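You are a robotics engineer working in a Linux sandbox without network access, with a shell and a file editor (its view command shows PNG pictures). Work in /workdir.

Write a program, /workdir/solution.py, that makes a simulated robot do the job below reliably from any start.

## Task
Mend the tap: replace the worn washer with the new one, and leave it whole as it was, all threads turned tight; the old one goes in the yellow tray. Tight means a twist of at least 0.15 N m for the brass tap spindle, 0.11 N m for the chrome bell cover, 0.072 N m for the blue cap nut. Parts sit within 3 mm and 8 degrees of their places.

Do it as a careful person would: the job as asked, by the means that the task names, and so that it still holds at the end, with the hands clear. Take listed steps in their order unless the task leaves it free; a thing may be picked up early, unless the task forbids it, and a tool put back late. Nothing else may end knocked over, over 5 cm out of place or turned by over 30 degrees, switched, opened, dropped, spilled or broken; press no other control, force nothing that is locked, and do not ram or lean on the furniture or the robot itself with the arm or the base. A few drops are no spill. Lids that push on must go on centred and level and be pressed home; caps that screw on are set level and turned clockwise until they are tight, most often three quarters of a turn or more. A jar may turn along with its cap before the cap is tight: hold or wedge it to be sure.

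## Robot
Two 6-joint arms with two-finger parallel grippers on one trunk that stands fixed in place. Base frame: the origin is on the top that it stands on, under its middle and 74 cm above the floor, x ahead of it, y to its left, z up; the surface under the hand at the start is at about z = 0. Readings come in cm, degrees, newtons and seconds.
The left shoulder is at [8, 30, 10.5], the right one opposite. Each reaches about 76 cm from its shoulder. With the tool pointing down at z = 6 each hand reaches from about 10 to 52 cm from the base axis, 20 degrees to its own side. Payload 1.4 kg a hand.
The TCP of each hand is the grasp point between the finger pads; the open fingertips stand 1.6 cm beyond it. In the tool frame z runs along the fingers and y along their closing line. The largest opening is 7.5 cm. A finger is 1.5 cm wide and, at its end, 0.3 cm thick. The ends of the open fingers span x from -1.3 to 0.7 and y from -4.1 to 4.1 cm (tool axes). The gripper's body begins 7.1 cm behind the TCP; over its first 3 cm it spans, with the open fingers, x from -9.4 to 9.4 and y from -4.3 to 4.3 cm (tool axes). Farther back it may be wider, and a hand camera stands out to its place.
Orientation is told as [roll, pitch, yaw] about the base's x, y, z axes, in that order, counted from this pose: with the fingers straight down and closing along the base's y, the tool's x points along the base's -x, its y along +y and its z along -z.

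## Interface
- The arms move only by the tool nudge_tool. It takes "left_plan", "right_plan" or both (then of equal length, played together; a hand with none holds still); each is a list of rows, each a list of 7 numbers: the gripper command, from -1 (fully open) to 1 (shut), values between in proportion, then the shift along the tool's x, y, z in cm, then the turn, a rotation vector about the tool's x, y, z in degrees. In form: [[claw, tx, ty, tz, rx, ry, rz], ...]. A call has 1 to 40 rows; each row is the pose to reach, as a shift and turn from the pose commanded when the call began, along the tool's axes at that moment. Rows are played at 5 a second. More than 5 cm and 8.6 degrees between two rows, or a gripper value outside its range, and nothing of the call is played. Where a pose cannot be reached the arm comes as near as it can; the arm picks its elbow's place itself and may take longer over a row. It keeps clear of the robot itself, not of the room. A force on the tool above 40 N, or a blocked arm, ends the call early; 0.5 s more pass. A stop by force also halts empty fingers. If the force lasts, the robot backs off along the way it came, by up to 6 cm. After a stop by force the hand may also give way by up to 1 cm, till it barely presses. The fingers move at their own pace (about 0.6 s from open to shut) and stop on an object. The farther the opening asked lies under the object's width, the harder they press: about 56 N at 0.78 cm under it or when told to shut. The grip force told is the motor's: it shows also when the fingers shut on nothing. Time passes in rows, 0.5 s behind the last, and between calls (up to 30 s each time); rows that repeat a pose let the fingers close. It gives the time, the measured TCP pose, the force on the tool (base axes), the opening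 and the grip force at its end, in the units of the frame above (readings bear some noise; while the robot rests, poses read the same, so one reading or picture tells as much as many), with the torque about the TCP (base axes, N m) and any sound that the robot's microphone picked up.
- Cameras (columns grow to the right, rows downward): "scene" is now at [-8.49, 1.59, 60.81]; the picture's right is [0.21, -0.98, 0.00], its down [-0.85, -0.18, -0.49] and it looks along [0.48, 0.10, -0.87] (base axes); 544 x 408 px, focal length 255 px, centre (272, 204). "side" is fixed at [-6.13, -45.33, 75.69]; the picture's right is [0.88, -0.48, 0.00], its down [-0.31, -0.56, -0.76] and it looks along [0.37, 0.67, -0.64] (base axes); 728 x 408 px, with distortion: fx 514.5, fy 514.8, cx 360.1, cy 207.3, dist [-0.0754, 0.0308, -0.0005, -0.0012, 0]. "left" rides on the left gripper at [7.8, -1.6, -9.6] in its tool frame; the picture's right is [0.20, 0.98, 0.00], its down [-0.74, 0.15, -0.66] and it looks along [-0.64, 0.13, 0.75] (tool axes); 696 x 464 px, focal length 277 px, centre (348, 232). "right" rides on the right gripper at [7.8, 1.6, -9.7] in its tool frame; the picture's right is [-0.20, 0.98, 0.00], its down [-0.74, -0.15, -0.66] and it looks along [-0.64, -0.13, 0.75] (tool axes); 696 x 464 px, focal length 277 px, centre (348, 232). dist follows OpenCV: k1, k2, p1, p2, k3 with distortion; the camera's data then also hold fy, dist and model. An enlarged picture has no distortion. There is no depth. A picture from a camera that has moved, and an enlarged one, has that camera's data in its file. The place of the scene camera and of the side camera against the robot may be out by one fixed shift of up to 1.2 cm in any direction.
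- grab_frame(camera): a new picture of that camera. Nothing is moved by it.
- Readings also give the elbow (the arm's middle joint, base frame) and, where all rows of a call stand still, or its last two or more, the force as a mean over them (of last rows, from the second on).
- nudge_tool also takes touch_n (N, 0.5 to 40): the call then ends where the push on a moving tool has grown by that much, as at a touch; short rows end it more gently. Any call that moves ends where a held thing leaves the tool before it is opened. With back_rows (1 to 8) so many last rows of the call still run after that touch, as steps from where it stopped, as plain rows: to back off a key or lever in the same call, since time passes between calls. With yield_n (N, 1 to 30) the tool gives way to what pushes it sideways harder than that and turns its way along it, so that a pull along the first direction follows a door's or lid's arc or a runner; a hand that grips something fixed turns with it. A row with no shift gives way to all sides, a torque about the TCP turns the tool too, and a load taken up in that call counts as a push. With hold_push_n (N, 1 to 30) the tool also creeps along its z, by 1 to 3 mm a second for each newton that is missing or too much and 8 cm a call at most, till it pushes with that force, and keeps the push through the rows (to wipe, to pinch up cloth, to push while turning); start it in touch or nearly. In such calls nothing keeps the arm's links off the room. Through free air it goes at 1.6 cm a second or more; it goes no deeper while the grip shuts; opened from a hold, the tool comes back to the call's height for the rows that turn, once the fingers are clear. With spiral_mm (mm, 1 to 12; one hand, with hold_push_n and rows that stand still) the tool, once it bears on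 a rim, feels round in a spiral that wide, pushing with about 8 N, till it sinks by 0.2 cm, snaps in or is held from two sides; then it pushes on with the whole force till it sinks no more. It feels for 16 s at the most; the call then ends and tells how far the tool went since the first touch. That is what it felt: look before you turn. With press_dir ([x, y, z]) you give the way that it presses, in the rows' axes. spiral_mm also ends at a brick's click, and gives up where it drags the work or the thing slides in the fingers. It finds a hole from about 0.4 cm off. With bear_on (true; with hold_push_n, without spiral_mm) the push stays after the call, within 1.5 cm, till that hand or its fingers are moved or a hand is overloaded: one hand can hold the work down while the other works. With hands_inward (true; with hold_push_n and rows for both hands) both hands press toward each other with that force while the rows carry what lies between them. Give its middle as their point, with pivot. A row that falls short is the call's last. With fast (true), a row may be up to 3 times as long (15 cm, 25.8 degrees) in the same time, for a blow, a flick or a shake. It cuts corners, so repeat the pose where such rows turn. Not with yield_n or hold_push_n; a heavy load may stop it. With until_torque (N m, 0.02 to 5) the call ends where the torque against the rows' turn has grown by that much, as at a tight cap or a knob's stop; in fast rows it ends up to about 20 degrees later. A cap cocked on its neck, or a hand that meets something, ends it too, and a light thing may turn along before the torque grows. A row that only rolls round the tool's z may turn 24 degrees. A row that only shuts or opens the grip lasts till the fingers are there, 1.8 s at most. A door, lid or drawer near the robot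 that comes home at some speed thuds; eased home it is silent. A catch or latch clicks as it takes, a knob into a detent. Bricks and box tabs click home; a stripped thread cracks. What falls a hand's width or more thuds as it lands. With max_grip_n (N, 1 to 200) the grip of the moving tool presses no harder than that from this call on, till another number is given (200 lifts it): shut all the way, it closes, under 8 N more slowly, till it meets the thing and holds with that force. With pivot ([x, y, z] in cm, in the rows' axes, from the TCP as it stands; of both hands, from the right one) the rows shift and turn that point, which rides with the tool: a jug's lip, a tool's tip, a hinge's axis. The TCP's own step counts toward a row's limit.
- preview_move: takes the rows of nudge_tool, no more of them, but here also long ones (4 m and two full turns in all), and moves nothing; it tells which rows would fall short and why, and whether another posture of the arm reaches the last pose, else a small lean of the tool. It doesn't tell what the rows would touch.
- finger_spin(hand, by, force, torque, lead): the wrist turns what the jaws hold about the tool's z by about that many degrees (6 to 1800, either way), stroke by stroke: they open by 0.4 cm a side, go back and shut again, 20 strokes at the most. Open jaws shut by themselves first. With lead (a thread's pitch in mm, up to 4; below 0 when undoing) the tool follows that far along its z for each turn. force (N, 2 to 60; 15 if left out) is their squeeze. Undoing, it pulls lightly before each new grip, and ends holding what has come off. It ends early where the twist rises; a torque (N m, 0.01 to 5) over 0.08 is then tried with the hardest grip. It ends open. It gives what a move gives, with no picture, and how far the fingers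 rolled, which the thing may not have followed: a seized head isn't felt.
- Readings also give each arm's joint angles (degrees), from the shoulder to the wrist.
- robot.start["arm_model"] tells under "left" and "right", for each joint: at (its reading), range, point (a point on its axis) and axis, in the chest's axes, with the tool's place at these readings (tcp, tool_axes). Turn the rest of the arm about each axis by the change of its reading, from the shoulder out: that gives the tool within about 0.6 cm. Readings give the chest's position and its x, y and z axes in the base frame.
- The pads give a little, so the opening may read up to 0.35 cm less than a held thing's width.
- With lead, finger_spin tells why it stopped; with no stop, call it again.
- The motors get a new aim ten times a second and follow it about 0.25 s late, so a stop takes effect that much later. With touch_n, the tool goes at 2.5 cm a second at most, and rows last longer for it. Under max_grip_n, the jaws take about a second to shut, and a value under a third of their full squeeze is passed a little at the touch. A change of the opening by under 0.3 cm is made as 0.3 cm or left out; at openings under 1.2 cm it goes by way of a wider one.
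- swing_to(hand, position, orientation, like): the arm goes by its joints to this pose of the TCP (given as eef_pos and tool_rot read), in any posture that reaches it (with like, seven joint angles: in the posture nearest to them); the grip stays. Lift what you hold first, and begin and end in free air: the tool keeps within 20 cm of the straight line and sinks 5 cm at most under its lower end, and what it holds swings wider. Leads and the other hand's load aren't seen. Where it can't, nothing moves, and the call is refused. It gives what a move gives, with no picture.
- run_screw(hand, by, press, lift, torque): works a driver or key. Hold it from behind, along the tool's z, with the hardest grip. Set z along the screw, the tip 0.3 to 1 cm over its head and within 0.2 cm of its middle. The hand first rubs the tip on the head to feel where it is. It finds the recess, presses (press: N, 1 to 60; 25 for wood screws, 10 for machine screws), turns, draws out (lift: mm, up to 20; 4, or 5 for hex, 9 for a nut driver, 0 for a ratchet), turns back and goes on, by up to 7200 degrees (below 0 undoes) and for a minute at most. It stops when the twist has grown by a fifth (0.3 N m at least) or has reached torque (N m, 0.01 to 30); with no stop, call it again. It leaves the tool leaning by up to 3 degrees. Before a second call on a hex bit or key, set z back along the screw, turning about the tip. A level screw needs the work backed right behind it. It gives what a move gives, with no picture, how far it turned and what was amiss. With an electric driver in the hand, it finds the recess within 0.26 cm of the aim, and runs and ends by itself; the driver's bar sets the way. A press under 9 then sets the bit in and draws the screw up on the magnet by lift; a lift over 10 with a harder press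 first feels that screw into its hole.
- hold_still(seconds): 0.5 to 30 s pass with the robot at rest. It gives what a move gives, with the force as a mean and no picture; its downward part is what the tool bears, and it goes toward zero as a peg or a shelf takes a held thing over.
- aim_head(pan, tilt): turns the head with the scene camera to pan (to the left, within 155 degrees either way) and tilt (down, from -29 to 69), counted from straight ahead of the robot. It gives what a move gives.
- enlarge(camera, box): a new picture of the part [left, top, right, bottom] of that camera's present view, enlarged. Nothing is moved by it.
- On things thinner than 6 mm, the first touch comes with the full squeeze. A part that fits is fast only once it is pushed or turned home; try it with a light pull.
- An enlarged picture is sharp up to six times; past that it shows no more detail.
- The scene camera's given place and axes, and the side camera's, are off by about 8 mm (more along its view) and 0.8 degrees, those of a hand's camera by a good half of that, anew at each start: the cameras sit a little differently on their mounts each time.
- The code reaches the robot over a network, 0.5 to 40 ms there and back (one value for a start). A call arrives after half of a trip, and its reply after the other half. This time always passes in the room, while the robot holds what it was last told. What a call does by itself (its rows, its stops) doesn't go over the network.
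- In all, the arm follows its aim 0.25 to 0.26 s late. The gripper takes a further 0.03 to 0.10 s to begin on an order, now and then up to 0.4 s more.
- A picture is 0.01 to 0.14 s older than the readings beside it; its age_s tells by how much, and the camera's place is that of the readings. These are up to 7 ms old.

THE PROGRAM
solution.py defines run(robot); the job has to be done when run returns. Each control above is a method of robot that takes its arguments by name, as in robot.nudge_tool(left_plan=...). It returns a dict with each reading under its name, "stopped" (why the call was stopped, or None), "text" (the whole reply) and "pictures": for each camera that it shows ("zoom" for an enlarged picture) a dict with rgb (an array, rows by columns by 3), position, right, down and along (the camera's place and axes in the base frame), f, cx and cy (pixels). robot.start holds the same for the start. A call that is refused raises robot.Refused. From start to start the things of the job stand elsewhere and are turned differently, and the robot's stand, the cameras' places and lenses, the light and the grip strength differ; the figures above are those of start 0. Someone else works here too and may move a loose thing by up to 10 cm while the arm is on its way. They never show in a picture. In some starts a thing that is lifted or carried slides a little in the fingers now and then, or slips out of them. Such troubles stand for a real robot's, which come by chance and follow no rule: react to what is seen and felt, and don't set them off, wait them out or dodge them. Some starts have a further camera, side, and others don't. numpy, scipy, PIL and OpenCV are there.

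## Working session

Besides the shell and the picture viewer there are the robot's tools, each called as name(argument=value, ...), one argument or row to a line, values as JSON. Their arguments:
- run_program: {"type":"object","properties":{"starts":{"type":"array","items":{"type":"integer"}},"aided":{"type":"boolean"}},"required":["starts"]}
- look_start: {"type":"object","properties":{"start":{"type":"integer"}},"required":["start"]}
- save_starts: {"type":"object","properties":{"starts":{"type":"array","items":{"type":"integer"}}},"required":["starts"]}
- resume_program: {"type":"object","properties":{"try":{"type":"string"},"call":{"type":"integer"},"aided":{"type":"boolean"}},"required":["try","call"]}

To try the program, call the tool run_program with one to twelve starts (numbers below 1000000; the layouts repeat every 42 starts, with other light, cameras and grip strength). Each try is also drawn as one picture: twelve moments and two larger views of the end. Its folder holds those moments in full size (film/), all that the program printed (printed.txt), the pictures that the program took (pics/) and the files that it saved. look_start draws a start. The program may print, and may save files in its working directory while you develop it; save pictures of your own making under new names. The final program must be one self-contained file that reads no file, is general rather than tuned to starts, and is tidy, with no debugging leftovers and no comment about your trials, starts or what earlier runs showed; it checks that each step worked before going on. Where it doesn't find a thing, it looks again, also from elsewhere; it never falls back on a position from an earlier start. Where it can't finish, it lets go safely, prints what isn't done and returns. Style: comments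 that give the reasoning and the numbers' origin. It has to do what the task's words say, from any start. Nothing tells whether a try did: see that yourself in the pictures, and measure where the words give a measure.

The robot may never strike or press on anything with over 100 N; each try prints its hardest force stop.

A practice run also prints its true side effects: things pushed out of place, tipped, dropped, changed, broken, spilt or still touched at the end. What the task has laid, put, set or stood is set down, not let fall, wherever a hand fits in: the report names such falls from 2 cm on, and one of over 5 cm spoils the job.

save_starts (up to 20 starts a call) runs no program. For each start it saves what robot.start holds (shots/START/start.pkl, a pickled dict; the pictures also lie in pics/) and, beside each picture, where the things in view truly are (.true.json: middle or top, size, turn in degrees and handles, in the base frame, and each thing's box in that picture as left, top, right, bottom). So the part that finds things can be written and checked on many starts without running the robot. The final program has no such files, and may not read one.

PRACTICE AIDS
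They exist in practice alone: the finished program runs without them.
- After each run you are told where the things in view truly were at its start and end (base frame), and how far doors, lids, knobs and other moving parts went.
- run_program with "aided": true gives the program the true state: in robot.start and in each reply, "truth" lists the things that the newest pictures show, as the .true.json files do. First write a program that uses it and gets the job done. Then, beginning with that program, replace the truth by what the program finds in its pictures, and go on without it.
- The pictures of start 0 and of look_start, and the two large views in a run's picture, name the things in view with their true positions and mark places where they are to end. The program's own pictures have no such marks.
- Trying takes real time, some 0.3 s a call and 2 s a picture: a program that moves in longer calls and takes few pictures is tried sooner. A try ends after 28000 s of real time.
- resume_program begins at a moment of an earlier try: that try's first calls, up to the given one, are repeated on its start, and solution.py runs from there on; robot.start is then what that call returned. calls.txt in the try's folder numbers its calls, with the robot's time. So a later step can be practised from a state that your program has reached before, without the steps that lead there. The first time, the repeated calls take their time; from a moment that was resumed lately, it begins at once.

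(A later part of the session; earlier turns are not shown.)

```bash
cd /workdir && cat src/c_vision.py src/d_arm.py
```

```text
# ------------------------------------------------------------------------------------------ vision

def camera_pose(picture):
    return frame(picture['position'], from_axes([picture[key] for key in ('right', 'down', 'along')]))


def chroma(rgb):
    """Red against green, green against blue, and brightness, as logarithms."""
    logs = np.log(rgb + 8.0)
    return logs[..., 0] - logs[..., 1], logs[..., 1] - logs[..., 2], logs[..., 1]


def likeness(rgb, colour):
    """From 0 to 1. Each ramp runs from near the beige table's value (0.08, 0.2, 5.2) to the colour's."""
    rg, gb, bright = chroma(rgb)
    if colour == 'green':
        return ramp(rg, -0.02, -0.14) * ramp(gb, -0.12, 0.03)
    if colour in ('brass', 'yellow'):
        return ramp(gb, 0.42, 0.75) * ramp(rg, 0.95, 0.7)
    if colour == 'blue':
        return ramp(gb, -0.05, -0.25)
    if colour == 'red':
        return ramp(rg, 0.65, 0.95) * ramp(gb, 0.9, 0.6)
    if colour == 'dark':
        return ramp(bright, 5.2, 4.4) * ramp(np.abs(rg - 0.05), 0.3, 0.15) * ramp(gb, 0.4, 0.2)
    if colour == 'paper':
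        return ramp(bright, 4.9, 5.35) * ramp(np.abs(rg - 0.04), 0.15, 0.08) * ramp(gb, 0.27, 0.14)
    if colour == 'table':
        return ramp(np.abs(rg - 0.09), 0.1, 0.05) * ramp(np.abs(gb - 0.23), 0.14, 0.08) * ramp(np.abs(bright - 4.85), 0.6, 0.5)
    if colour == 'grey':
        return ramp(np.abs(rg - 0.05), 0.1, 0.06) * ramp(np.abs(gb - 0.08), 0.16, 0.1) * ramp(np.abs(bright - 4.7), 0.45, 0.3)
    return np.ones_like(rg)  # chrome mirrors anything


class View:
    """A picture with its camera's pose, and the (shape, pose) pairs that may stand in its way."""

    def __init__(self, picture, gains=1.0, pose=None, screens=()):
        self.picture, self.screens = picture, list(screens)
        self.gains = gains  #D
        self.pose = camera_pose(picture) if pose is None else pose
        self.f, self.centre = picture['f'], np.array([picture['cx'], picture['cy']]) - 0.5
        self.rgb = cv2.GaussianBlur((np.asarray(picture['rgb']) * gains).astype(np.float32), (0, 0), 0.7)
        self.size = np.array(self.rgb.shape[1::-1])

    def project(self, points):
        local = apply(inverse(self.pose), points)
        return local[..., :2] / np.maximum(local[..., 2:], 1e-3) * self.f + self.centre

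    def holds(self, uv):
        return np.all((uv > 2) & (uv < self.size - 3), axis=-1)

    def shows(self, points, others=()):
        shown = self.holds(self.project(points))
        for shape, T in self.screens + list(others):
            back = inverse(T)
            shown[shown] = ~shape.hides(apply(back, self.pose[:3, 3]), apply(back, points[shown]))
        return shown

    def colours(self, uv):
        uv = np.clip(uv, -1, self.size).astype(np.float32)
        return cv2.remap(self.rgb, uv[..., 0], uv[..., 1], cv2.INTER_LINEAR, borderMode=cv2.BORDER_REPLICATE)

    def box(self, point, half):
        """The part of the picture that shows half cm round a point; six times is the sharpest."""
        share = np.clip(2 * half * self.f / max(apply(inverse(self.pose), point)[2], 1.0) / self.size[1], 1 / 6, 1)
        corner = np.clip(self.project(point) - self.size * share / 2, 0, self.size * (1 - share))
        return [int(v) for v in (*corner, *(corner + self.size * share))]

    def from_above(self, centre, half, z, cell, others=()):
        """Map of the level z, true to scale: its points, their colours, and which of them show."""
        steps = np.arange(-half, half, cell)
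        points = grid(centre[0] + steps, centre[1] + steps, [z])[:, :, 0]
        return points, self.colours(self.project(points)), self.shows(points, others)

    def balance(self, centre, half):
        """Gains that give the table round centre its usual beige, whatever the light and the camera."""
        _, rgb, shown = self.from_above(centre, half, 0, 0.5)
        rg, gb, bright = chroma(rgb)
        table = shown & (np.abs(rg - 0.08) < 0.12) & (np.abs(gb - 0.21) < 0.09) & (bright > 4.6)
        return np.array([188, 173, 140]) / np.median(rgb[table], axis=0) if table.sum() > 100 else np.ones(3)


def summits(score, apart, count):
    """Indices of the highest local peaks, best first."""
    peaks = np.argwhere((score == cv2.dilate(score, np.ones((apart, apart)))) & (score > 0))
    return [tuple(p) for p in peaks[np.argsort(-score[tuple(peaks.T)])[:count]]]


def find_oblongs(view, colour, size, centre, half):
    """Flat oblongs of that colour on the table: (score, pose), best first. A whole one scores about 1."""
    cell = 0.4
    points, rgb, shown = view.from_above(centre, half, 1.0, cell)
    votes = ((2 * likeness(rgb, colour) - 1) * shown).astype(np.float32)
    reach = int((np.hypot(*size) / 2 + 3) / cell)
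    steps = cell * np.arange(-reach, reach + 1)
    yaws, scores = np.arange(0, 180, 5), []
    for yaw in yaws:
        outside = (np.abs(grid(steps, steps, [0])[:, :, 0] @ rot(yaw * Z))[..., :2] - np.divide(size, 2)).max(-1)
        # The colour inside counts for it, and so does its lack in a 2 cm border.
        kernel = (outside < 0) * 0.7 / (outside < 0).sum()
        border = (outside > 0.5) & (outside < 2.5)
        kernel = (kernel - border * 0.3 / border.sum()).astype(np.float32)
        scores.append(cv2.filter2D(votes, -1, kernel, borderType=cv2.BORDER_CONSTANT))
    best, which = np.max(scores, axis=0), np.argmax(scores, axis=0)
    return [(best[p], upright(points[p] - Z, yaws[which[p]])) for p in summits(best, 21, 2)]


def oddities(view, centre, half, others):
    """Map of what stands out from its ground: its points, their colours, the ground's, and by how much."""
    points, rgb, shown = view.from_above(centre, half, 1.5, 0.2, others)  # just above the tap's plate
    soft = 15 * np.sqrt(np.minimum(rgb, 280))
    ground = cv2.medianBlur(soft.astype(np.uint8), 45)  # 9 cm, more than the longest part
    shown = cv2.erode(shown.astype(np.uint8), np.ones((5, 5)))
    return points, rgb, (ground / 15.0) ** 2, np.linalg.norm(soft - ground, axis=2) * shown


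class Samples:
    """The edge points that a view shows of a group of (shape, place in the group) at pose T."""

    def __init__(self, view, group, T, others, step=4):
        eye, placed, columns = view.pose[:3, 3], [(shape, T @ place) for shape, place in group], []
        for shape, W in placed:
            points, along, outward, outline, colour = shape.edges(apply(inverse(W), eye), step / view.f)
            columns.append(np.c_[apply(W, points), along @ W[:3, :3].T, outward @ W[:3, :3].T, outline, colour])
            columns[-1] = np.c_[columns[-1], shape.last[0], shape.last[1], np.full(len(points), len(columns) - 1)]  #D
        c = np.vstack(columns)
        c = c[view.shows(c[:, :3], placed + list(others))]
        self.ident = c[:, 11:14]  #D
        uv = view.project(c[:, :3])
        tangent, outward = (view.project(c[:, :3] + 0.01 * c[:, k:k + 3]) - uv for k in (3, 6))
        normal = unit(np.c_[tangent[:, 1], -tangent[:, 0]])
        self.normal = normal * np.where((outward * normal).sum(1, keepdims=True) < 0, -1, 1)
        self.view, self.local = view, apply(inverse(T), c[:, :3])
        self.outline, self.colour = c[:, 9] > 0, c[:, 10].astype(int)

    def strength(self, uv, reach):
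        """Along each normal: how strong an edge is there, and how well its inside has the right colour."""
        width = 1 if reach < 10 else 2
        s = np.arange(-reach - 3 * width, reach + 3 * width + 1)
        rgb = self.view.colours(uv[:, None] + s[None, :, None] * self.normal[:, None])
        k = np.arange(3 * width, 3 * width + 2 * reach + 1)

        def both_sides(values, n):
            sums = np.cumsum(np.concatenate([0 * values[:, :1], values], axis=1), axis=1)
            return (sums[:, k] - sums[:, k - n]) / n, (sums[:, k + n + 1] - sums[:, k + 1]) / n
        step = np.linalg.norm(np.subtract(*both_sides(np.sqrt(rgb + 10.0), width)), axis=2)
        step = step / (step + 1.2)  # saturates, so that a glint doesn't outweigh a true edge
        like = np.ones(rgb.shape[:2], np.float32)
        for colour in np.unique(self.colour):
            like[self.colour == colour] = likeness(rgb[self.colour == colour], COLOURS[colour])
        inside, outside = both_sides(like, 3 * width)
        return step * np.where(self.outline[:, None], 0.1 + 0.5 * inside + 0.9 * np.maximum(inside - outside, 0),
                               0.1 + 0.4 * np.minimum(inside, outside))

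    def match(self, T, reach):
        """Gives each point the likeliest edge within reach pixels as its target."""
        uv = self.view.project(apply(T, self.local))
        score, s = self.strength(uv, reach), np.arange(-reach + 1, reach)
        peak = (score[:, 1:-1] >= score[:, :-2]) & (score[:, 1:-1] >= score[:, 2:])
        n, k = np.arange(len(uv)), np.argmax(peak * score[:, 1:-1] * np.exp(-0.5 * (s / (0.8 * reach)) ** 2), axis=1)
        low, top, high = score[n, k], score[n, k + 1], score[n, k + 2]
        offset = s[k] + np.clip(0.5 * (high - low) / np.maximum(2 * top - low - high, 1e-6), -0.5, 0.5)
        self.target = uv + offset[:, None] * self.normal
        self.weight = peak[n, k] * np.maximum(top - 0.1, 0) ** 2 * self.view.holds(self.target)

    def contrast(self, T, span):
        """How well even faint edges are met, from 0 to 1, at the best shift of up to span pixels."""
        if len(self.local) < 6:
            return 0.0
        steps = np.arange(-span, span + 1)
        uv = self.view.project(apply(T, self.local)) + grid(steps, steps, [0])[..., :2].reshape(-1, 1, 2)
        inside, outside = (np.sqrt(self.view.colours(uv + side * self.normal) + 10) for side in (-1.2, 1.2))
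        step = np.linalg.norm(inside - outside, axis=2)
        return (step / (step + 0.5)).mean(1).max()

    def error(self, T):
        return ((self.view.project(apply(T, self.local)) - self.target) * self.normal).sum(-1)

    def shifts(self, T, span, count):
        """The likeliest shifts of the whole outline in the picture, up to span pixels."""
        pad, uv = span + 5, self.view.project(apply(T, self.local))
        total = np.zeros((2 * span + 1, 2 * span + 1), np.float32)

        def padded(image, blur):
            return np.pad(cv2.GaussianBlur(image.astype(np.float32), (0, 0), blur), pad, 'edge')

        def window(image, at):
            u, v = np.round(at).astype(int) + pad
            return image[v - span:v + span + 1, u - span:u + span + 1]
        for colour in np.unique(self.colour[self.outline]):
            mine = np.flatnonzero(self.outline & (self.colour == colour))
            if COLOURS[colour] == 'chrome':  # only the edges' direction can be relied on
                down, right = np.gradient(padded(np.sqrt(self.view.rgb.mean(2)), 1.0))
                for at, n in zip(uv[mine], self.normal[mine]):
                    a, b = window(right, at), window(down, at)
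                    total += 0.5 * (a * n[0] + b * n[1]) ** 2 / (a * a + b * b + 0.01) / np.sqrt(len(mine))
            else:
                like = padded(likeness(self.view.rgb, COLOURS[colour]), 2.0)
                for at, n in zip(uv[mine], self.normal[mine]):
                    total += (window(like, at - 3 * n) - window(like, at + 3 * n)) / np.sqrt(len(mine))
        total = cv2.GaussianBlur(total, (0, 0), 1.0)
        return [np.array(p[::-1]) - span for p in summits(total - 0.5 * total.max(), 9, count)]


class Guess:
    """A group of shapes thought to be at a pose, give or take sigma: shifts along and turns about the
    axes of the frame `about`. Fitting moves it by x; quality is the share of its `count` edge points that are seen."""

    def __init__(self, group, pose, about, sigma, others=()):
        self.group, self.first, self.about, self.others = group, pose, about, others
        self.sigma, self.x, self.quality, self.count = np.asarray(sigma, float), np.zeros(6), 0.0, 0

    @property
    def pose(self):
        return self.moved(self.x)

    def moved(self, x):
        return self.about @ frame(x[:3], rot(x[3:])) @ inverse(self.about) @ self.first

    def fit(self, views, reaches=(8, 5, 3, 3)):
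        """Draws the edges to those of the pictures, with less and less regard for far ones."""
        self.quality = 0.0
        for reach in reaches:
            sets = [s for s in (Samples(v, self.group, self.pose, self.others) for v in views) if len(s.local) > 5]
            if not sets:
                return self
            for s in sets:
                s.match(self.pose, reach)
            x0, weight = self.x, np.concatenate([s.weight for s in sets])
            e0, *nudged = (np.concatenate([s.error(T) for s in sets])
                           for T in map(self.moved, x0 + 0.01 * np.eye(7, 6, -1)))
            J = (np.array(nudged) - e0).T / 0.01
            for scale in np.geomspace(0.6 * reach, 0.2 * reach, 6):
                e = e0 + J @ (self.x - x0)
                w = weight / (1 + (e / scale) ** 2) ** 2 / (2 * scale) ** 2
                self.x = self.x - np.linalg.solve(J.T @ (J * w[:, None]) + np.diag(self.sigma ** -2),
                                                  J.T @ (w * e) + self.x / self.sigma ** 2)
        self.quality, self.count = np.mean((np.abs(e0 + J @ (self.x - x0)) < 1.6) & (weight > 0.01)), len(weight)
        return self

    def search(self, views, span, count=3):
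        """Like fit, from the likeliest places up to span pixels off in the first view."""
        samples = Samples(views[0], self.group, self.first, self.others)
        if len(samples.local) < 6:
            return self

        def spot(x):
            return views[0].project(apply(self.moved(x), samples.local.mean(0)))
        home, tries = spot(np.zeros(6)), []
        J = np.stack([(spot(d) - home) / 0.01 for d in 0.01 * np.eye(6)], axis=1) * self.sigma
        for shift in samples.shifts(self.first, span, count) or [np.zeros(2)]:
            self.x = np.zeros(6)
            for _ in range(2):
                self.x = self.x + self.sigma * (np.linalg.pinv(J) @ (home + shift - spot(self.x)))
            tries.append((self.fit(views[:1], (16, 12, 8, 5, 3)).quality, self.x))
        self.x = max(tries, key=lambda t: t[0])[1]
        return self.fit(views)


def best(guesses):
    return max(guesses, key=lambda g: g.quality)


def alone(shape):
    return [(shape, np.eye(4))]


# --------------------------------------------------------------------------------------------- arm

PAD = np.array([0.1, 0.0, 1.1])  # where things are gripped, in tool axes: just short of the fingertips


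def hand_at(point, yaw, lean):
    """The tool's pose with the pads at point and the fingers leaning from the plumb line toward yaw."""
    R = rot(yaw * Z) @ rot([0, -lean, 0]) @ DOWN
    return frame(point - R @ PAD, R)


def between(start, end, step, turn):
    """Poses that lead from start to end, at most step cm and turn degrees apart."""
    d = gap(end, start)
    n = 1 + int(max(np.linalg.norm(d[:3]) / step, np.linalg.norm(d[3:]) / turn))
    return [plus(start, d * k / n) for k in range(1, n + 1)]


class Chain:
    """The arm's six joints, from the model that the robot gives."""

    def __init__(self, model, chest):
        self.used = [j for j, (low, high) in enumerate(model['range']) if high > low]
        self.zero, self.limits, points, axes = (np.array(model[key], float)[self.used]
                                                for key in ('at', 'range', 'point', 'axis'))
        self.points, self.axes = points + chest, unit(axes)
        self.home = frame(np.add(model['tcp'], chest), from_axes(model['tool_axes']))

    def forward(self, q):
        """The tool's pose, and a point on each joint's axis and its direction."""
        T, points, axes = np.eye(4), [], []
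        for axis, point, angle in zip(self.axes, self.points, q - self.zero):
            points.append(apply(T, point))
            axes.append(T[:3, :3] @ axis)
            T = T @ frame(point, rot(axis * angle)) @ frame(-point)
        return T @ self.home, np.array(points), np.array(axes)

    def tool(self, q):
        return self.forward(q)[0]

    def inverse(self, T, q):
        for _ in range(40):
            now, points, axes = self.forward(q)
            error = gap(T, now)
            if np.abs(error).max() < 1e-4:
                return q
            J = np.c_[np.radians(np.cross(axes, now[:3, 3] - points)), axes].T
            step = np.linalg.solve(J.T @ J + 1e-5 * np.eye(6), J.T @ error)
            q = q + step * min(1.0, 20 / np.abs(step).max())
        return None


class Arm:
    """The left arm. It takes and gives true poses: those of the joints' readings plus their offsets."""

    def __init__(self, robot):
        self.robot, self.reply = robot, robot.start
        self.chain = Chain(robot.start['arm_model']['left'], np.array(robot.start['chest position']))
        self.base = self.chain.points[0] * [1, 1, 0]
        self.offsets, self.sent, self.opening = np.zeros(6), self.read(), self.width()

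    def read(self):
        roll, pitch, yaw = self.reply['left_tool_rot']
        return frame(self.reply['left_eef_pos'], rot([0, 0, yaw]) @ rot([0, pitch, 0]) @ rot([roll, 0, 0]) @ DOWN)

    def width(self):
        return self.reply['left_grip_width']

    def twist(self):
        """Torque against a clockwise turn."""
        return self.reply['left_moment'][2]

    def joints(self, told):
        q = np.array(self.reply['left_joint angles'])[self.chain.used]
        exact = self.chain.inverse(told, q)
        return q if exact is None else exact

    def corrected(self, told):
        return self.chain.tool(self.joints(told) + self.offsets)

    def pose(self):
        return self.corrected(self.read())

    def aim(self):
        return self.corrected(self.sent)

    def bearing(self, point):
        return np.degrees(np.arctan2(*(point - self.base)[1::-1]))

    def radius(self, point):
        return np.linalg.norm((point - self.base)[..., :2], axis=-1)

    def solve(self, T, margin=2.0):
        """The readings for pose T with the elbow up, or None if a joint gets within margin of its stop."""
        q = self.chain.inverse(T, np.array([-self.bearing(T[:3, 3]), 15, 80, 65, 90, 0]))
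        low, high = self.chain.limits.T + self.offsets
        return q - self.offsets if q is not None and np.all((q > low + margin) & (q < high - margin)) else None

    def reaches(self, *poses):
        return all(self.solve(T) is not None for T in poses)

    def reachable(self, T, margin=2.0):
        """T, tipped outward about the pads as far as the wrist needs: it can't point down when high up."""
        for extra in range(60):
            leaning = tipped(T, apply(T, PAD), -extra, self.bearing(apply(T, -15 * Z)))
            if self.solve(leaning, margin) is not None:
                return leaning
        raise Mishap('a place is out of reach')

    def sweep(self, start, end):
        """Poses on the joints' straight way between two: it leads round the base, and unwinds the wrist."""
        first, last = self.solve(start), self.solve(end)
        count = 2 + int(np.abs(last - first).max() / 13)
        return [self.chain.tool(q + self.offsets) for q in np.linspace(first, last, count)]

    def play(self, poses, opening=None, **options):
        """One row for each pose. Tells whether the torque stop has ended it; any other stop is a mishap."""
        openings = np.broadcast_to(self.opening if opening is None else opening, len(poses))
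        rows, lag = [], np.linalg.norm(gap(self.read(), self.sent)[:3])
        for T, width in zip(poses, openings):
            order = self.chain.tool(self.solve(self.reachable(T, 0.3), 0.0))
            step = inverse(self.sent) @ order
            rows.append([float(v) for v in (1 - width / 3.75, *step[:3, 3], *rotvec(step[:3, :3]))])
        self.reply = self.robot.nudge_tool(left_plan=rows, **options)
        self.sent, self.opening, stopped = order, float(openings[-1]), self.reply['stopped']
        trace(self, order, len(rows))  #D
        astray = np.linalg.norm(gap(self.read(), order)[:3]) > max(2.0, lag + 0.5)  # the softness gives 1 cm at most
        if stopped or 'short' in self.reply['text']:  # the robot's aim is then where the hand has got to
            self.trim()
        if (stopped or astray) and 'torque' not in (stopped or ''):
            raise Mishap(stopped or 'the hand did not get to its place')
        return bool(stopped)

    def move(self, *goals, step=3.5, opening=None):
        poses = [self.aim()]
        for goal in goals:
            poses += between(poses[-1], goal, step, 7.0)
        poses = poses[1:] + poses[-1:]
        for k in range(0, len(poses), 40):
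            self.play(poses[k:k + 40], opening)

    def grip(self, opening, **options):
        self.play([self.aim()] * 2, opening, **options)

    def trim(self):
        """Counts further moves from where the hand is. In free air that cancels its sag."""
        self.sent = self.read()

    def settle(self, goal, step=3.5):
        """Goes to goal in free air. Corrections come from above, as a move of 1 mm sticks in the joints."""
        self.move(goal, step=step)
        for most in (1.0, 0.4):  # a hand that stays higher than that rests on something
            miss = gap(self.pose(), goal)[:3]
            if np.abs(miss).max() < 0.05 or miss[2] > most:
                break
            self.trim()
            self.play([raised(goal, 0.3), goal, goal])

    def rise(self, by, step=0.4):
        """Aims so much above the hand's present height, and tells how far the hand went."""
        before, aim = self.pose()[2, 3], self.aim()
        self.move(raised(aim, before + by - aim[2, 3]), step=step)
        return self.pose()[2, 3] - before

    def hand(self, tool, width):
        """(shape, pose) of the fingers and the palm."""
        return [(FINGERS[0], tool @ frame([0, width / 2, 0])), (FINGERS[1], tool @ frame([0, -width / 2, 0])),
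                (PALM, tool)]

    def links(self):
        """Rough (shape, pose) of the arm, for what it hides from the scene camera."""
        tool, points, _ = self.chain.forward(self.joints(self.read()) + self.offsets)
        ends = [self.base, *points[1:4], apply(tool, -4 * Z)]
        return [(LINK, frame(a + t * (b - a))) for a, b in zip(ends, ends[1:]) for t in np.linspace(0, 1, 5)]
```

```bash
cd /workdir && cat src/e_world.py
```

```text
# ------------------------------------------------------------------------------------------- world

@dataclass(eq=False)
class Part:
    """Heights are those of the part's underside above the table, but for the grips."""
    name: str
    shape: Shape
    colour: str
    seat: float            # on the whole tap
    grip: float            # where the pads hold it, above its underside
    width: float           # between the pads there
    opening: float         # of the fingers that come for it
    tilts: tuple = ()      # at which it rests on its side or its head
    waist: float = 0       # where the pads take it when it lies so
    period: float = 0      # turn after which it looks the same; 0 for a round part
    ledges: tuple = ()     # where it may catch on its way onto the tap
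    mouth: float = 0       # where its thread starts
    pitch: float = 0
    tight: float = 0
    on_tap: object = None  # its pose in the tap's frame, while it is on there
    pose: object = None    # its pose while it stands or lies loose
    near: object = None    # where to look first when neither is known
    misses: tuple = ()     # poses in which a close look did not show it

    def lose(self, near):
        self.near, self.on_tap, self.pose = near, None, None

    def rests(self, eye, spot, floor, propped):
        """The poses in which it may rest at that height, if the eye sees its middle in line with spot.

        Propped up on a rim or on the plate's edge, it is tipped out of these by some 20 degrees.
        """
        tilts = [tilt + by for tilt in (0, *self.tilts) for by in ((-22, 22) if propped else (0,)) if 0 <= tilt + by <= 180]
        poses = [upright(yaw=yaw) @ frame(R=rot([0, tilt, 0])) @ upright(yaw=turn) for tilt in tilts
                 for yaw in range(0, 360, 360 if tilt % 180 == 0 else 24 if 45 < tilt < 150 else 60)
                 for turn in self.turns(6 if tilt == 0 else 3 if tilt < 45 else 1)]
        for T in poses:
            middle = apply(T, self.shape.middle)
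            height = floor + middle[2] - apply(T, self.shape.cloud)[:, 2].min()
            pose = frame(spot + (eye - spot) * (height - spot[2]) / (eye - spot)[2] - middle) @ T
            if sum(np.linalg.norm((pose - miss)[:3, 3]) < 2 and lies(miss) == lies(pose) for miss in self.misses) < 2:
                yield pose

    def unrest(self, pose):
        """The least turn that takes it from that tilt to one at which it rests."""
        return min(np.subtract((0, *self.tilts), tilt_of(pose)), key=abs)

    def settled(self, pose):
        """The rest into which it tips, about its lowest point, when it is let go in that pose."""
        points = apply(pose, self.shape.cloud)
        return tipped(pose, points[np.argmin(points[:, 2])], self.unrest(pose), slope_of(pose))

    def doubt(self, pose, shift):
        """The frame and the sigmas for fitting it near a pose: the farther that is from a rest, the less sure."""
        about, play = upright(apply(pose, self.shape.middle), slope_of(pose)), 0.5 * abs(self.unrest(pose))
        if lies(pose):
            return about, [shift, shift, 0.3, 20 if self.period else 0.01, 3 + play, 12]
        return about, [shift, shift, 0.3, 0.7 + play, 0.7 + play, 10 if self.period else 0.01]

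    def grip_yaw(self, pose, wanted):
        """The hand's yaw nearest to the wanted one that meets two flats, or goes between the arms."""
        return wanted + wrap(yaw_of(pose) + self.period / 2 - wanted, self.period) if self.period else wanted

    def turns(self, count):
        return self.period * (np.arange(count) - count // 2) / count if self.period else [0.0]


WORK = np.array([30.0, 10.0, 0.0])  # the middle of the table that the left arm reaches
PLATE, TRAY = (14.0, 12.5), (12.0, 10.0)
FROM_AFAR = [2, 2, 1, 0.4, 0.4, 6]  # how far the scene camera may be out, in shifts and turns


class World:
    """What is known of the things, and the ways to find out. Places are in the arm's calibrated frame."""

    def __init__(self, robot):
        self.robot, self.arm = robot, Arm(robot)
        self.cap = Part('cap nut', CAP, 'blue', 13.3, 0.9, 2.0, 3.6, (90, 180), 0.75,
                        mouth=13.79, pitch=0.08, tight=0.072)
        self.handle = Part('handle', HANDLE, 'chrome', 12.1, 0.75, 2.6, 5.0, period=90, ledges=(14.0, 12.95))
        self.bell = Part('bell cover', BELL, 'chrome', 6.2, 1.25, 4.3, 6.0, (90, 112, 180), 1.7,
                         ledges=(9.3, 8.4, 7.4), mouth=6.66, pitch=0.15, tight=0.11)
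        self.spindle = Part('spindle', SPINDLE, 'brass', 6.4, 1.6, 2.37, 4.2, (99,), 5.0,
                            period=60, ledges=(9.0,), mouth=7.02, pitch=0.15, tight=0.15)
        self.worn, self.new = (Part(name, shape, colour, 5.6, 2.65, 0.6, 2.6, (102,), 2.4, ledges=(7.0,))
                               for name, shape, colour in (('worn washer', WORN, 'dark'), ('new washer', NEW, 'red')))
        self.parts = [self.cap, self.handle, self.bell, self.spindle, self.worn, self.new]
        for part in self.parts[:-1]:
            part.on_tap = frame(part.seat * Z)
        self.tap = self.tray = self.leaflet = self.rims = None
        self.square = 0.0  # the yaw of the spindle's square on the tap
        self.held = self.hold = self.span = None  # a part, its pose in the tool's frame, and its width there
        self.goal, self.failed = self.arm.pose(), []  # where the hand last went, and where something then went wrong
        self.told_mount = inverse(self.arm.read()) @ camera_pose(robot.start['pictures']['left'])
        self.mount, self.scene_error = self.told_mount, np.eye(4)
        self.gains = {'scene': View(robot.start['pictures']['scene']).balance(WORK, 18), 'left': 1.0}

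    def stack(self, but=None):
        return alone(HOLDER) + [(p.shape, p.on_tap) for p in self.parts if p.on_tap is not None and p is not but]

    def top(self, but=None):
        return max(T[2, 3] + shape.height for shape, T in self.stack(but))

    def axis(self, height):
        return apply(self.tap, height * Z)

    def carried(self):
        return self.arm.pose() @ self.hold

    def foot(self):
        return apply(inverse(self.tap), self.carried()[:3, 3])[2]

    def things(self, but=None):
        """(shape, pose) of all that is known, apart from one part, or from the 'tap' with all on it."""
        found = [(p.shape, p.pose) for p in self.parts if p.pose is not None and p is not but]
        if self.tap is not None and but != 'tap':
            found += [(shape, self.tap @ T) for shape, T in self.stack(but)]
        if self.leaflet is not None:
            found.append((LEAFLET, self.leaflet))
        if self.held not in (None, but):
            found.append((self.held.shape, self.carried()))
        return found

    def clearance(self, tool, opening, part):
        """How near the hand would come to the other things, and its body to the rims and the robot.

        The table counts as 1.5 cm lower than it is, since its height is felt.
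        """
        body = apply(tool, BODY)
        hand = np.vstack([body] + [apply(T, shape.cloud) for shape, T in self.arm.hand(tool, opening)[:2]])
        others = cKDTree(np.vstack([apply(T, shape.cloud) for shape, T in self.things(part)]))
        rims = np.inf if self.rims is None else self.rims.query(body)[0].min()
        bases, mast = self.arm.radius(np.abs(body)).min() - 8.5, np.linalg.norm(body[:, :2], axis=1).min() - 7
        return min(others.query(hand)[0].min(), rims, bases, mast, body[:, 0].min() - 1, body[:, 2].min() + 1.5)

    def over_plate(self, tool, opening):
        """Whether the tap's plate would keep a finger from getting down to that pose."""
        points = np.vstack([apply(inverse(self.tap) @ T, shape.cloud) for shape, T in self.arm.hand(tool, opening)[:2]])
        return np.all(np.abs(points) < [PLATE[0] / 2 + 0.2, PLATE[1] / 2 + 0.4, 1.3], axis=1).any()

    def underside(self, tool):
        """The height of the lowest point of the hand and what it holds."""
        load = [apply(self.hold, self.held.shape.cloud)] if self.held else []
        return apply(tool, np.vstack([PAD, BODY, *load]))[:, 2].min()

    def travel(self, goal, opening=None):
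        """Up, across at a height that clears the tap and the parts by 2 cm, and down."""
        arm, loose = self.arm, [p.pose[2, 3] + p.shape.height for p in self.parts if p.pose is not None]
        clear = max(self.top(), SPINDLE.height, *loose) + 2.1

        def high(T):
            return arm.reachable(raised(T, max(0.0, clear - self.underside(T))))
        self.goal = goal
        arm.move(*map(high, arm.sweep(high(arm.aim()), high(goal))), arm.reachable(goal), opening=opening)

    # Pictures.

    def view(self, camera, picture, whole=None):
        arm = self.arm
        if camera == 'scene':
            view = View(picture, self.gains[camera], self.scene_error @ camera_pose(picture), arm.links())
        else:
            tool = arm.corrected(camera_pose(picture) @ inverse(self.told_mount))
            view = View(picture, self.gains[camera], tool @ self.mount, arm.hand(tool, arm.width()))
        view.camera, view.whole = camera, whole or view
        return view

    def look(self, camera='left'):
        return self.view(camera, self.robot.grab_frame(camera=camera)['pictures'][camera])

    def closer(self, view, point, half):
        reply = self.robot.enlarge(camera=view.camera, box=view.whole.box(point, half))
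        return self.view(view.camera, reply['pictures']['zoom'], view.whole)

    def overviews(self, near, cameras=('scene', 'left')):
        """Views of the table round a place: from where the arm is, then from others, so that it hides other parts."""
        arm = self.arm
        for turn in (None, 40, -35, 0, 75, -70):
            if turn is not None:
                bearing = np.clip(arm.bearing(near) + turn, -80, 75)
                self.travel(hand_at(arm.base + 22 * heading(bearing) + 18 * Z, bearing - 0.6 * turn, 10))
            for camera in cameras:
                view = self.look(camera)
                yield self.closer(view, near, 36) if camera == 'scene' else view

    # The tap.

    def find_tap(self):
        """Looks for the green plate, and tries the tap on it all four ways round."""
        for view in self.overviews(WORK):
            for _, plate in find_oblongs(view, 'green', PLATE, WORK, 32):
                close = self.closer(view, plate[:3, 3] + 6 * Z, 12)
                guess = best(Guess(self.stack(), plate @ upright(yaw=turn), plate, FROM_AFAR, self.things('tap'))
                             .search([close], 40, 2) for turn in (0, 90, 180, 270))
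                log('find_tap', guess, [close])  #D
                if guess.quality > 0.6:
                    self.tap = upright(guess.pose[:3, 3] * [1, 1, 0], yaw_of(guess.pose))
                    return
        raise GiveUp('the tap is nowhere to be seen')

    def align_scene(self):
        """Corrects the scene camera's pose, so that it shows the tap where the hand camera does."""
        for view in self.overviews(self.axis(0), ['scene']):
            close = self.closer(view, self.axis(6), 12)
            guess = Guess(self.stack(), self.tap, self.tap, FROM_AFAR).search([close], 70)
            log('scene', guess, [close])  #D
            if guess.quality > 0.6:
                error = self.tap @ inverse(guess.pose)
                self.scene_error = error @ self.scene_error
                self.leaflet = None if self.leaflet is None else error @ self.leaflet
                return
        raise TapMoved('the scene camera does not show the tap')

    def see_tap(self, height):
        """Refits the tap. Gives the views: the whole picture, and a close one of that height."""
        wide, first = self.look(), upright(self.tap[:3, 3], yaw_of(self.tap))
        guess = Guess(self.stack(), first, frame(self.axis(8)), [1.5, 1.5, 0.3, 0.5, 0.5, 5], self.things('tap'))
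        if guess.search([wide], 25).quality < 0.4:
            log('tap lost', guess, [wide])  #D
            raise TapMoved('the tap is not where it was')
        views = [wide, self.closer(wide, apply(guess.pose, height * Z), 3.5)]
        self.tap = guess.fit(views, (6, 4, 3)).pose
        log('tap', guess, views)  #D
        return views

    def survey(self):
        """Calibrates the hand camera's mount and the joints' offsets from four views of the tap."""
        arm, seen = self.arm, []
        for back, height, turn in ((6, 18.5, 0), (2, 18, -50), (2, 18, 50), (7, 15, 0)):
            bearing = arm.bearing(self.axis(0))
            self.travel(hand_at(self.axis(height) - back * heading(bearing), bearing + turn, 26), 7.5)
            view = self.look()
            if not seen:
                self.gains['left'] = self.gains['left'] * view.balance(self.axis(0), 13)
                view, tips = self.view('left', view.picture), self.closer(view, apply(arm.pose(), 0.5 * Z), 3.4)
            guess = best(Guess(self.stack(), self.tap @ upright(yaw=turn), arm.pose(), [1.2] * 3 + [4] * 3)
                         .search([view], 70, 4) for turn in ([0] if seen else [0, 90, 180, 270]))
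            log('survey', guess, [view])  #D
            if guess.quality < 0.45:
                raise TapMoved('the hand camera does not show the tap')
            seen.append((view, arm.joints(arm.read()), inverse(guess.pose) @ view.pose))
            self.tap = upright(apply(guess.pose, 10 * Z) * [1, 1, 0], yaw_of(guess.pose))
        self.find_fingers([view for view, _, _ in seen] + [tips])

        def misfit(x):  # a view is good to 0.1 cm and 0.35 degrees; the offsets are a few degrees
            tap = upright([x[6], x[7], 0], x[8])
            return np.concatenate([gap(arm.chain.tool(q + x[:6]), tap @ camera @ inverse(self.mount))
                                   / ([0.1] * 3 + [0.35] * 3) for _, q, camera in seen] + [x[:6] / 2.5])
        found = least_squares(misfit, np.r_[np.zeros(6), self.axis(0)[:2], yaw_of(self.tap)], loss='soft_l1', f_scale=2)
        note('offsets', found.x, 'cost', found.cost)  #D
        if found.cost > 40:
            raise TapMoved('the views of the tap do not agree')
        arm.offsets, self.tap = found.x[:6], upright([*found.x[6:8], 0], found.x[8])

    def find_fingers(self, views):
        """The fingers, 7.5 cm apart, tell where the camera sits on the hand. Its depth is the least sure."""
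        views = [View(v.picture, self.gains['left'], self.told_mount, alone(ROOTS)) for v in views]
        fingers, ray = self.arm.hand(np.eye(4), self.arm.width())[:2], unit(PAD - self.told_mount[:3, 3])
        guess = best(Guess(fingers, frame(depth * ray), self.told_mount, [0.35] * 3 + [0.3] * 3)
                     .search(views[k:] + views[:k], 20, 1) for depth in (-1, -0.5, 0, 0.5, 1) for k in (0, 1))
        log('fingers', guess, views)  #D
        if guess.quality < 0.6:
            raise Mishap('the hand camera does not show the fingertips')
        self.mount = inverse(guess.pose) @ self.told_mount

    # The parts.

    def see_on_tap(self, part, heights, askew=False):
        """Where on the tap the part is, near one of these heights, in the tap's frame; None if it isn't seen."""
        views = self.see_tap(np.mean(heights) + min(part.shape.height / 2 + 1.5, 2.5) - 1)
        play, tilt = (0.3, 8) if askew else (0.12, 1.5) if part in (self.new, self.worn) else (0.04, 0.5)
        yaw = 0.0 if part.on_tap is None else yaw_of(part.on_tap)
        starts = [(alone(part.shape), self.tap @ upright(z * Z, yaw + turn), frame(self.axis(z)),
                   [play, play, 0.3, tilt, tilt, 10 if part.period else 0.01], self.things(part))
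                  for z in heights for turn in part.turns(3)]
        guess = best([Guess(*start).fit(views, (12, 8, 5, 3)) for start in starts]
                     + [Guess(*start).search(order, 20) for start in starts for order in (views, views[::-1])])
        log('on tap', guess, views, part)  #D
        return inverse(self.tap) @ guess.pose if guess.quality > 0.4 else None

    def see_square(self, view):
        """Finds the turn of the spindle's square. Brass against brass, its edges score 0.7 when met, else 0.45."""
        close, yaws = self.closer(view, self.axis(12.8), 1.5), np.arange(0, 90, 1.5)
        poses = [self.tap @ upright(self.spindle.seat * Z, yaw) for yaw in yaws]
        scores = [Samples(close, alone(SQUARE), T, self.things(), 3).contrast(T, 8) for T in poses]
        self.square = yaws[np.argmax(scores)]
        note('square', self.square, max(scores), np.median(scores))  #D

    def see_held(self, views=None):
        """Refits the held part. It is taken to have slid only if that fits clearly better."""
        part, pose = self.held, self.carried()
        if views is None:
            wide = self.look()
            views = [wide, self.closer(wide, apply(pose, part.shape.middle), 4.5)]
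        tool = views[0].pose @ inverse(self.mount)
        about, spin = upright(apply(tool, PAD), yaw_of(tool)), 8 if part.period else 0.01

        def attempt(tip, sigma, span):
            start = about @ frame(R=rot([0, tip, 0])) @ inverse(about) @ tool @ self.hold
            return Guess(alone(part.shape), start, about, sigma, self.things(part)).search(views, span)
        guess = attempt(0, [0.4, 0.12, 0.4, 1.0, 1.5, spin], 15)
        if guess.quality < 0.75:
            slid = best(attempt(tip, [0.8, 0.12, 0.8, 2.0, 8.0, spin], 25) for tip in (-15, 0, 15))
            note('slid?', guess.quality, slid.quality, slid.x)  #D
            guess = slid if slid.quality > guess.quality + 0.12 else guess
        log('held', guess, views, part)  #D
        if guess.quality > 0.35:
            self.hold = inverse(tool) @ guess.pose

    def see_loose(self, part):
        """Refits a loose part with the hand camera, and tells how far it was off. Its size tells its distance."""
        before, others, middle = part.pose, self.things(part), part.shape.middle
        turns = (0, -12, 12, -24, 24) if part.period or lies(before) else (0,)
        propped = [raised(tipped(before, apply(before, middle), 18, toward), 0.8) for toward in range(0, 360, 45)]

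        def guesses(poses, shift):
            return [Guess(alone(part.shape), T, *part.doubt(T, shift), others) for T in poses]

        def refit(rough):
            ray = unit(apply(rough, middle) - wide.pose[:3, 3])
            poses = [frame(depth * span / 75 * ray) @ rough for depth in (0, -1, 1, -2, 2)]
            T = best(g.fit(views, (12, 8, 5, 3, 3)) for g in guesses(poses, 0.6)).pose
            return best(g.fit(views, (12, 8, 5, 3, 3)) for g in guesses([turned(T, apply(T, middle), by) for by in turns], 0.6))
        for span in (45, 110):
            wide = self.look()
            rough = guesses([before], span / 30)[0].search([wide], span).pose
            views = [wide, self.closer(wide, apply(rough, middle), 4.5)]
            guess = best(refit(g.search(views[::-1], 50).pose) for g in guesses([rough, before], 0.6))
            if guess.quality < 0.55:  # it may be propped up on a rim or on the plate's edge
                ranked = sorted((g.search([wide], span) for g in guesses(propped, span / 30)), key=lambda g: -g.quality)
                other = best(refit(g.pose) for g in ranked[:3])
                guess = other if other.quality > guess.quality + 0.1 else guess
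            log('loose', guess, views, part)  #D
            if guess.quality > 0.45:
                part.pose = guess.pose
                if part is self.cap:
                    part.pose = self.cap_rest(views[1], others)
                elif part is self.spindle and not lies(part.pose):  # the square's place on the hexagon
                    part.pose = max((part.pose @ upright(yaw=turn) for turn in (0, 60, -60)),
                                    key=lambda T: Samples(views[1], alone(SQUARE), T, self.things(), 2).contrast(T, 5))
                return np.linalg.norm(apply(part.pose, middle) - apply(before, middle))
        part.misses += (before,)
        part.lose(before[:3, 3])
        raise Mishap(f'the {part.name} is not where it was')

    def cap_rest(self, view, others):
        """The pose in which the cap nut explains the most edges; 0.3 of any model's edges are met by chance."""
        middle, guesses = apply(self.cap.pose, CAP.middle), []
        for tilt, step, play in ((0, 360, 0.7), (90, 24, 4), (145, 45, 10), (180, 360, 8)):
            for yaw in range(0, 360, step):
                for spin in (0, 18):
                    T = upright(middle, yaw) @ frame(R=rot([0, tilt, 0])) @ upright(-CAP.middle, spin)
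                    sigma = [0.3, 0.3, 0.3, 10 if tilt else play, play, 10]
                    guesses.append(Guess(alone(CAP_RIMS), T, upright(middle, yaw), sigma, others).fit([view], (12, 8, 5, 3, 3)))
        guess = max(guesses, key=lambda g: g.count * (g.quality - 0.3))
        log('rest', guess, [view], self.cap)  #D
        note('tilt', tilt_of(guess.pose), slope_of(guess.pose))  #D
        return guess.pose

    def find(self, part):
        """Searches the table for a part: what stands out there is enlarged and tried in each way it can rest."""
        near, found = (self.arm.base + [22, 0, 0] if part.near is None else part.near) * [1, 1, 0], [(0, None)]
        for k, view in enumerate(self.overviews(near)):
            for rank, (spot, floor) in enumerate(self.suspects(view, part, near)):
                close = self.closer(view, spot, 8)
                fits = self.recognise(part, close, part.rests(view.pose[:3, 3], spot, floor, False))
                if rank < 2 and all(quality < 0.7 for quality, _ in fits):
                    fits += self.recognise(part, close, part.rests(view.pose[:3, 3], spot, floor, True))
                found += fits
                quality, pose = max(found, key=lambda fit: fit[0])
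                if quality > 0.55 - 0.015 * k:  # less is asked as the views run out: the close look will tell
                    part.pose = pose
                    return
        raise GiveUp(f'the {part.name} is nowhere to be seen')

    def recognise(self, part, view, poses):
        """(quality, pose) of the fits from these poses. Propped ones count less, and slivers, which fit anything, not at all."""
        others = self.things(part)
        guesses = [Guess(alone(part.shape), T, *part.doubt(T, 1.5), others).search([view], 60, 2) for T in poses]
        if guesses: log('find', best(guesses), [view], part)  #D
        return [(g.quality - 0.003 * abs(part.unrest(g.pose)), g.pose) for g in guesses
                if g.quality > 0.35 and view.shows(apply(g.pose, part.shape.cloud), others).mean() > 0.7]

    def suspects(self, view, part, near):
        """What stands out in the part's colour, on the table, a tray or the plate, in reach: (spot, height of the ground)."""
        points, rgb, ground, odd = oddities(view, near, 30, self.things(part))
        like = likeness(rgb, part.colour)
        if part.colour == 'chrome':
            like = 1 - np.max([likeness(rgb, colour) for colour in ('green', 'yellow', 'blue', 'red')], axis=0)
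        elif part.colour == 'dark':  # on a dark ground its stem shows better
            like = np.maximum(like, likeness(rgb, 'brass'))
        on_plate = np.all(np.abs(apply(inverse(self.tap), points)[..., :2]) < np.divide(PLATE, 2), axis=2)
        plain = np.max([on_plate] + [likeness(ground, colour) for colour in ('table', 'grey', 'yellow')], axis=0)
        score = cv2.GaussianBlur((np.minimum(odd, 60) * like).astype(np.float32), (0, 0), part.shape.size)
        # The arms' base plates are 7 by 20 cm.
        robot = np.all(np.abs(np.abs(points) - self.arm.base)[..., :2] < [5, 11.5], axis=2) | (np.linalg.norm(points, axis=2) < 8)
        inside = (self.arm.radius(points) < 63) & ~robot
        score = (score * (plain > 0.3) * inside - 4) * np.exp(-np.linalg.norm(points - near, axis=2) / 20)
        log_view('suspects', view, part, near, self.things(part), [(points[p][:2], round(float(score[p]), 1)) for p in summits(score, 21, 5)])  #D
        # The plate is 1.35 high, and the trays' floors 0.45.
        floor = np.where(on_plate, 1.35, np.where(likeness(ground, 'table') > 0.5, 0.0, 0.45))
        return [(points[p], floor[p]) for p in summits(score, 21, 5)]

    # Places to put things.

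    def find_tray(self):
        for view in self.overviews(WORK + [0, -15, 0]):
            for score, tray in find_oblongs(view, 'yellow', TRAY, WORK + [0, -15, 0], 30):
                note('tray', score, tray[:3, 3], yaw_of(tray))  #D
                if score > 0.6:
                    self.tray = tray
                    return
        raise GiveUp('the yellow tray is nowhere to be seen')

    def find_leaflet(self):
        """It is only to be kept clear of. It faces the robot from somewhere beyond the tap."""
        view = self.look('scene')
        starts = [upright(self.axis(0) + far * heading(yaw), yaw) for far in (14, 22, 30) for yaw in range(-50, 51, 10)]
        guess = best(Guess(alone(LEAFLET), T, T, [8, 8, 1, 0.7, 1, 5], self.things()).search([view], 40) for T in starts)
        log('leaflet', guess, [view])  #D
        self.leaflet = guess.pose if guess.quality > 0.45 else None

    def free_spots(self):
        """Lists of places on the bare table, nearest to the tap first: for each view the roomy ones, then tighter ones."""
        tap, bare = self.axis(0), False
        for view in self.overviews(tap, ['scene']):
            points, rgb, shown = view.from_above(tap, 40, 0, 0.4, self.things())
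            bare = bare | (shown & (likeness(cv2.medianBlur(rgb, 3), 'table') > 0.5))
            self.rims = cKDTree(points[~bare] + 1.8 * Z)  # whatever else is there is taken to be as high as a tray
            room = 0.4 * cv2.distanceTransform(np.pad(bare, 1).astype(np.uint8), cv2.DIST_L2, 5)[1:-1, 1:-1]
            # Room to spare: from any rim, the reach's ends, the robot's stand, its mast, the tap and the other parts.
            apart = [(0, 16), (tap, 14)] + [(p.pose[:3, 3], 8) for p in self.parts if p.pose is not None]
            spare = np.min([room - 5, 13 - np.abs(self.arm.radius(points) - 34), points[..., 0] - 10]
                           + [np.linalg.norm(points - place, axis=2) - least for place, least in apart], axis=0)
            log_map('spots', rgb, bare, spare > 0)  #D
            points, spare = points[::4, ::4], spare[::4, ::4]
            for chosen in (spare > 0, (spare > -2.5) & (spare <= 0)):
                yield sorted(points[chosen], key=lambda p: np.linalg.norm(p - tap))
```

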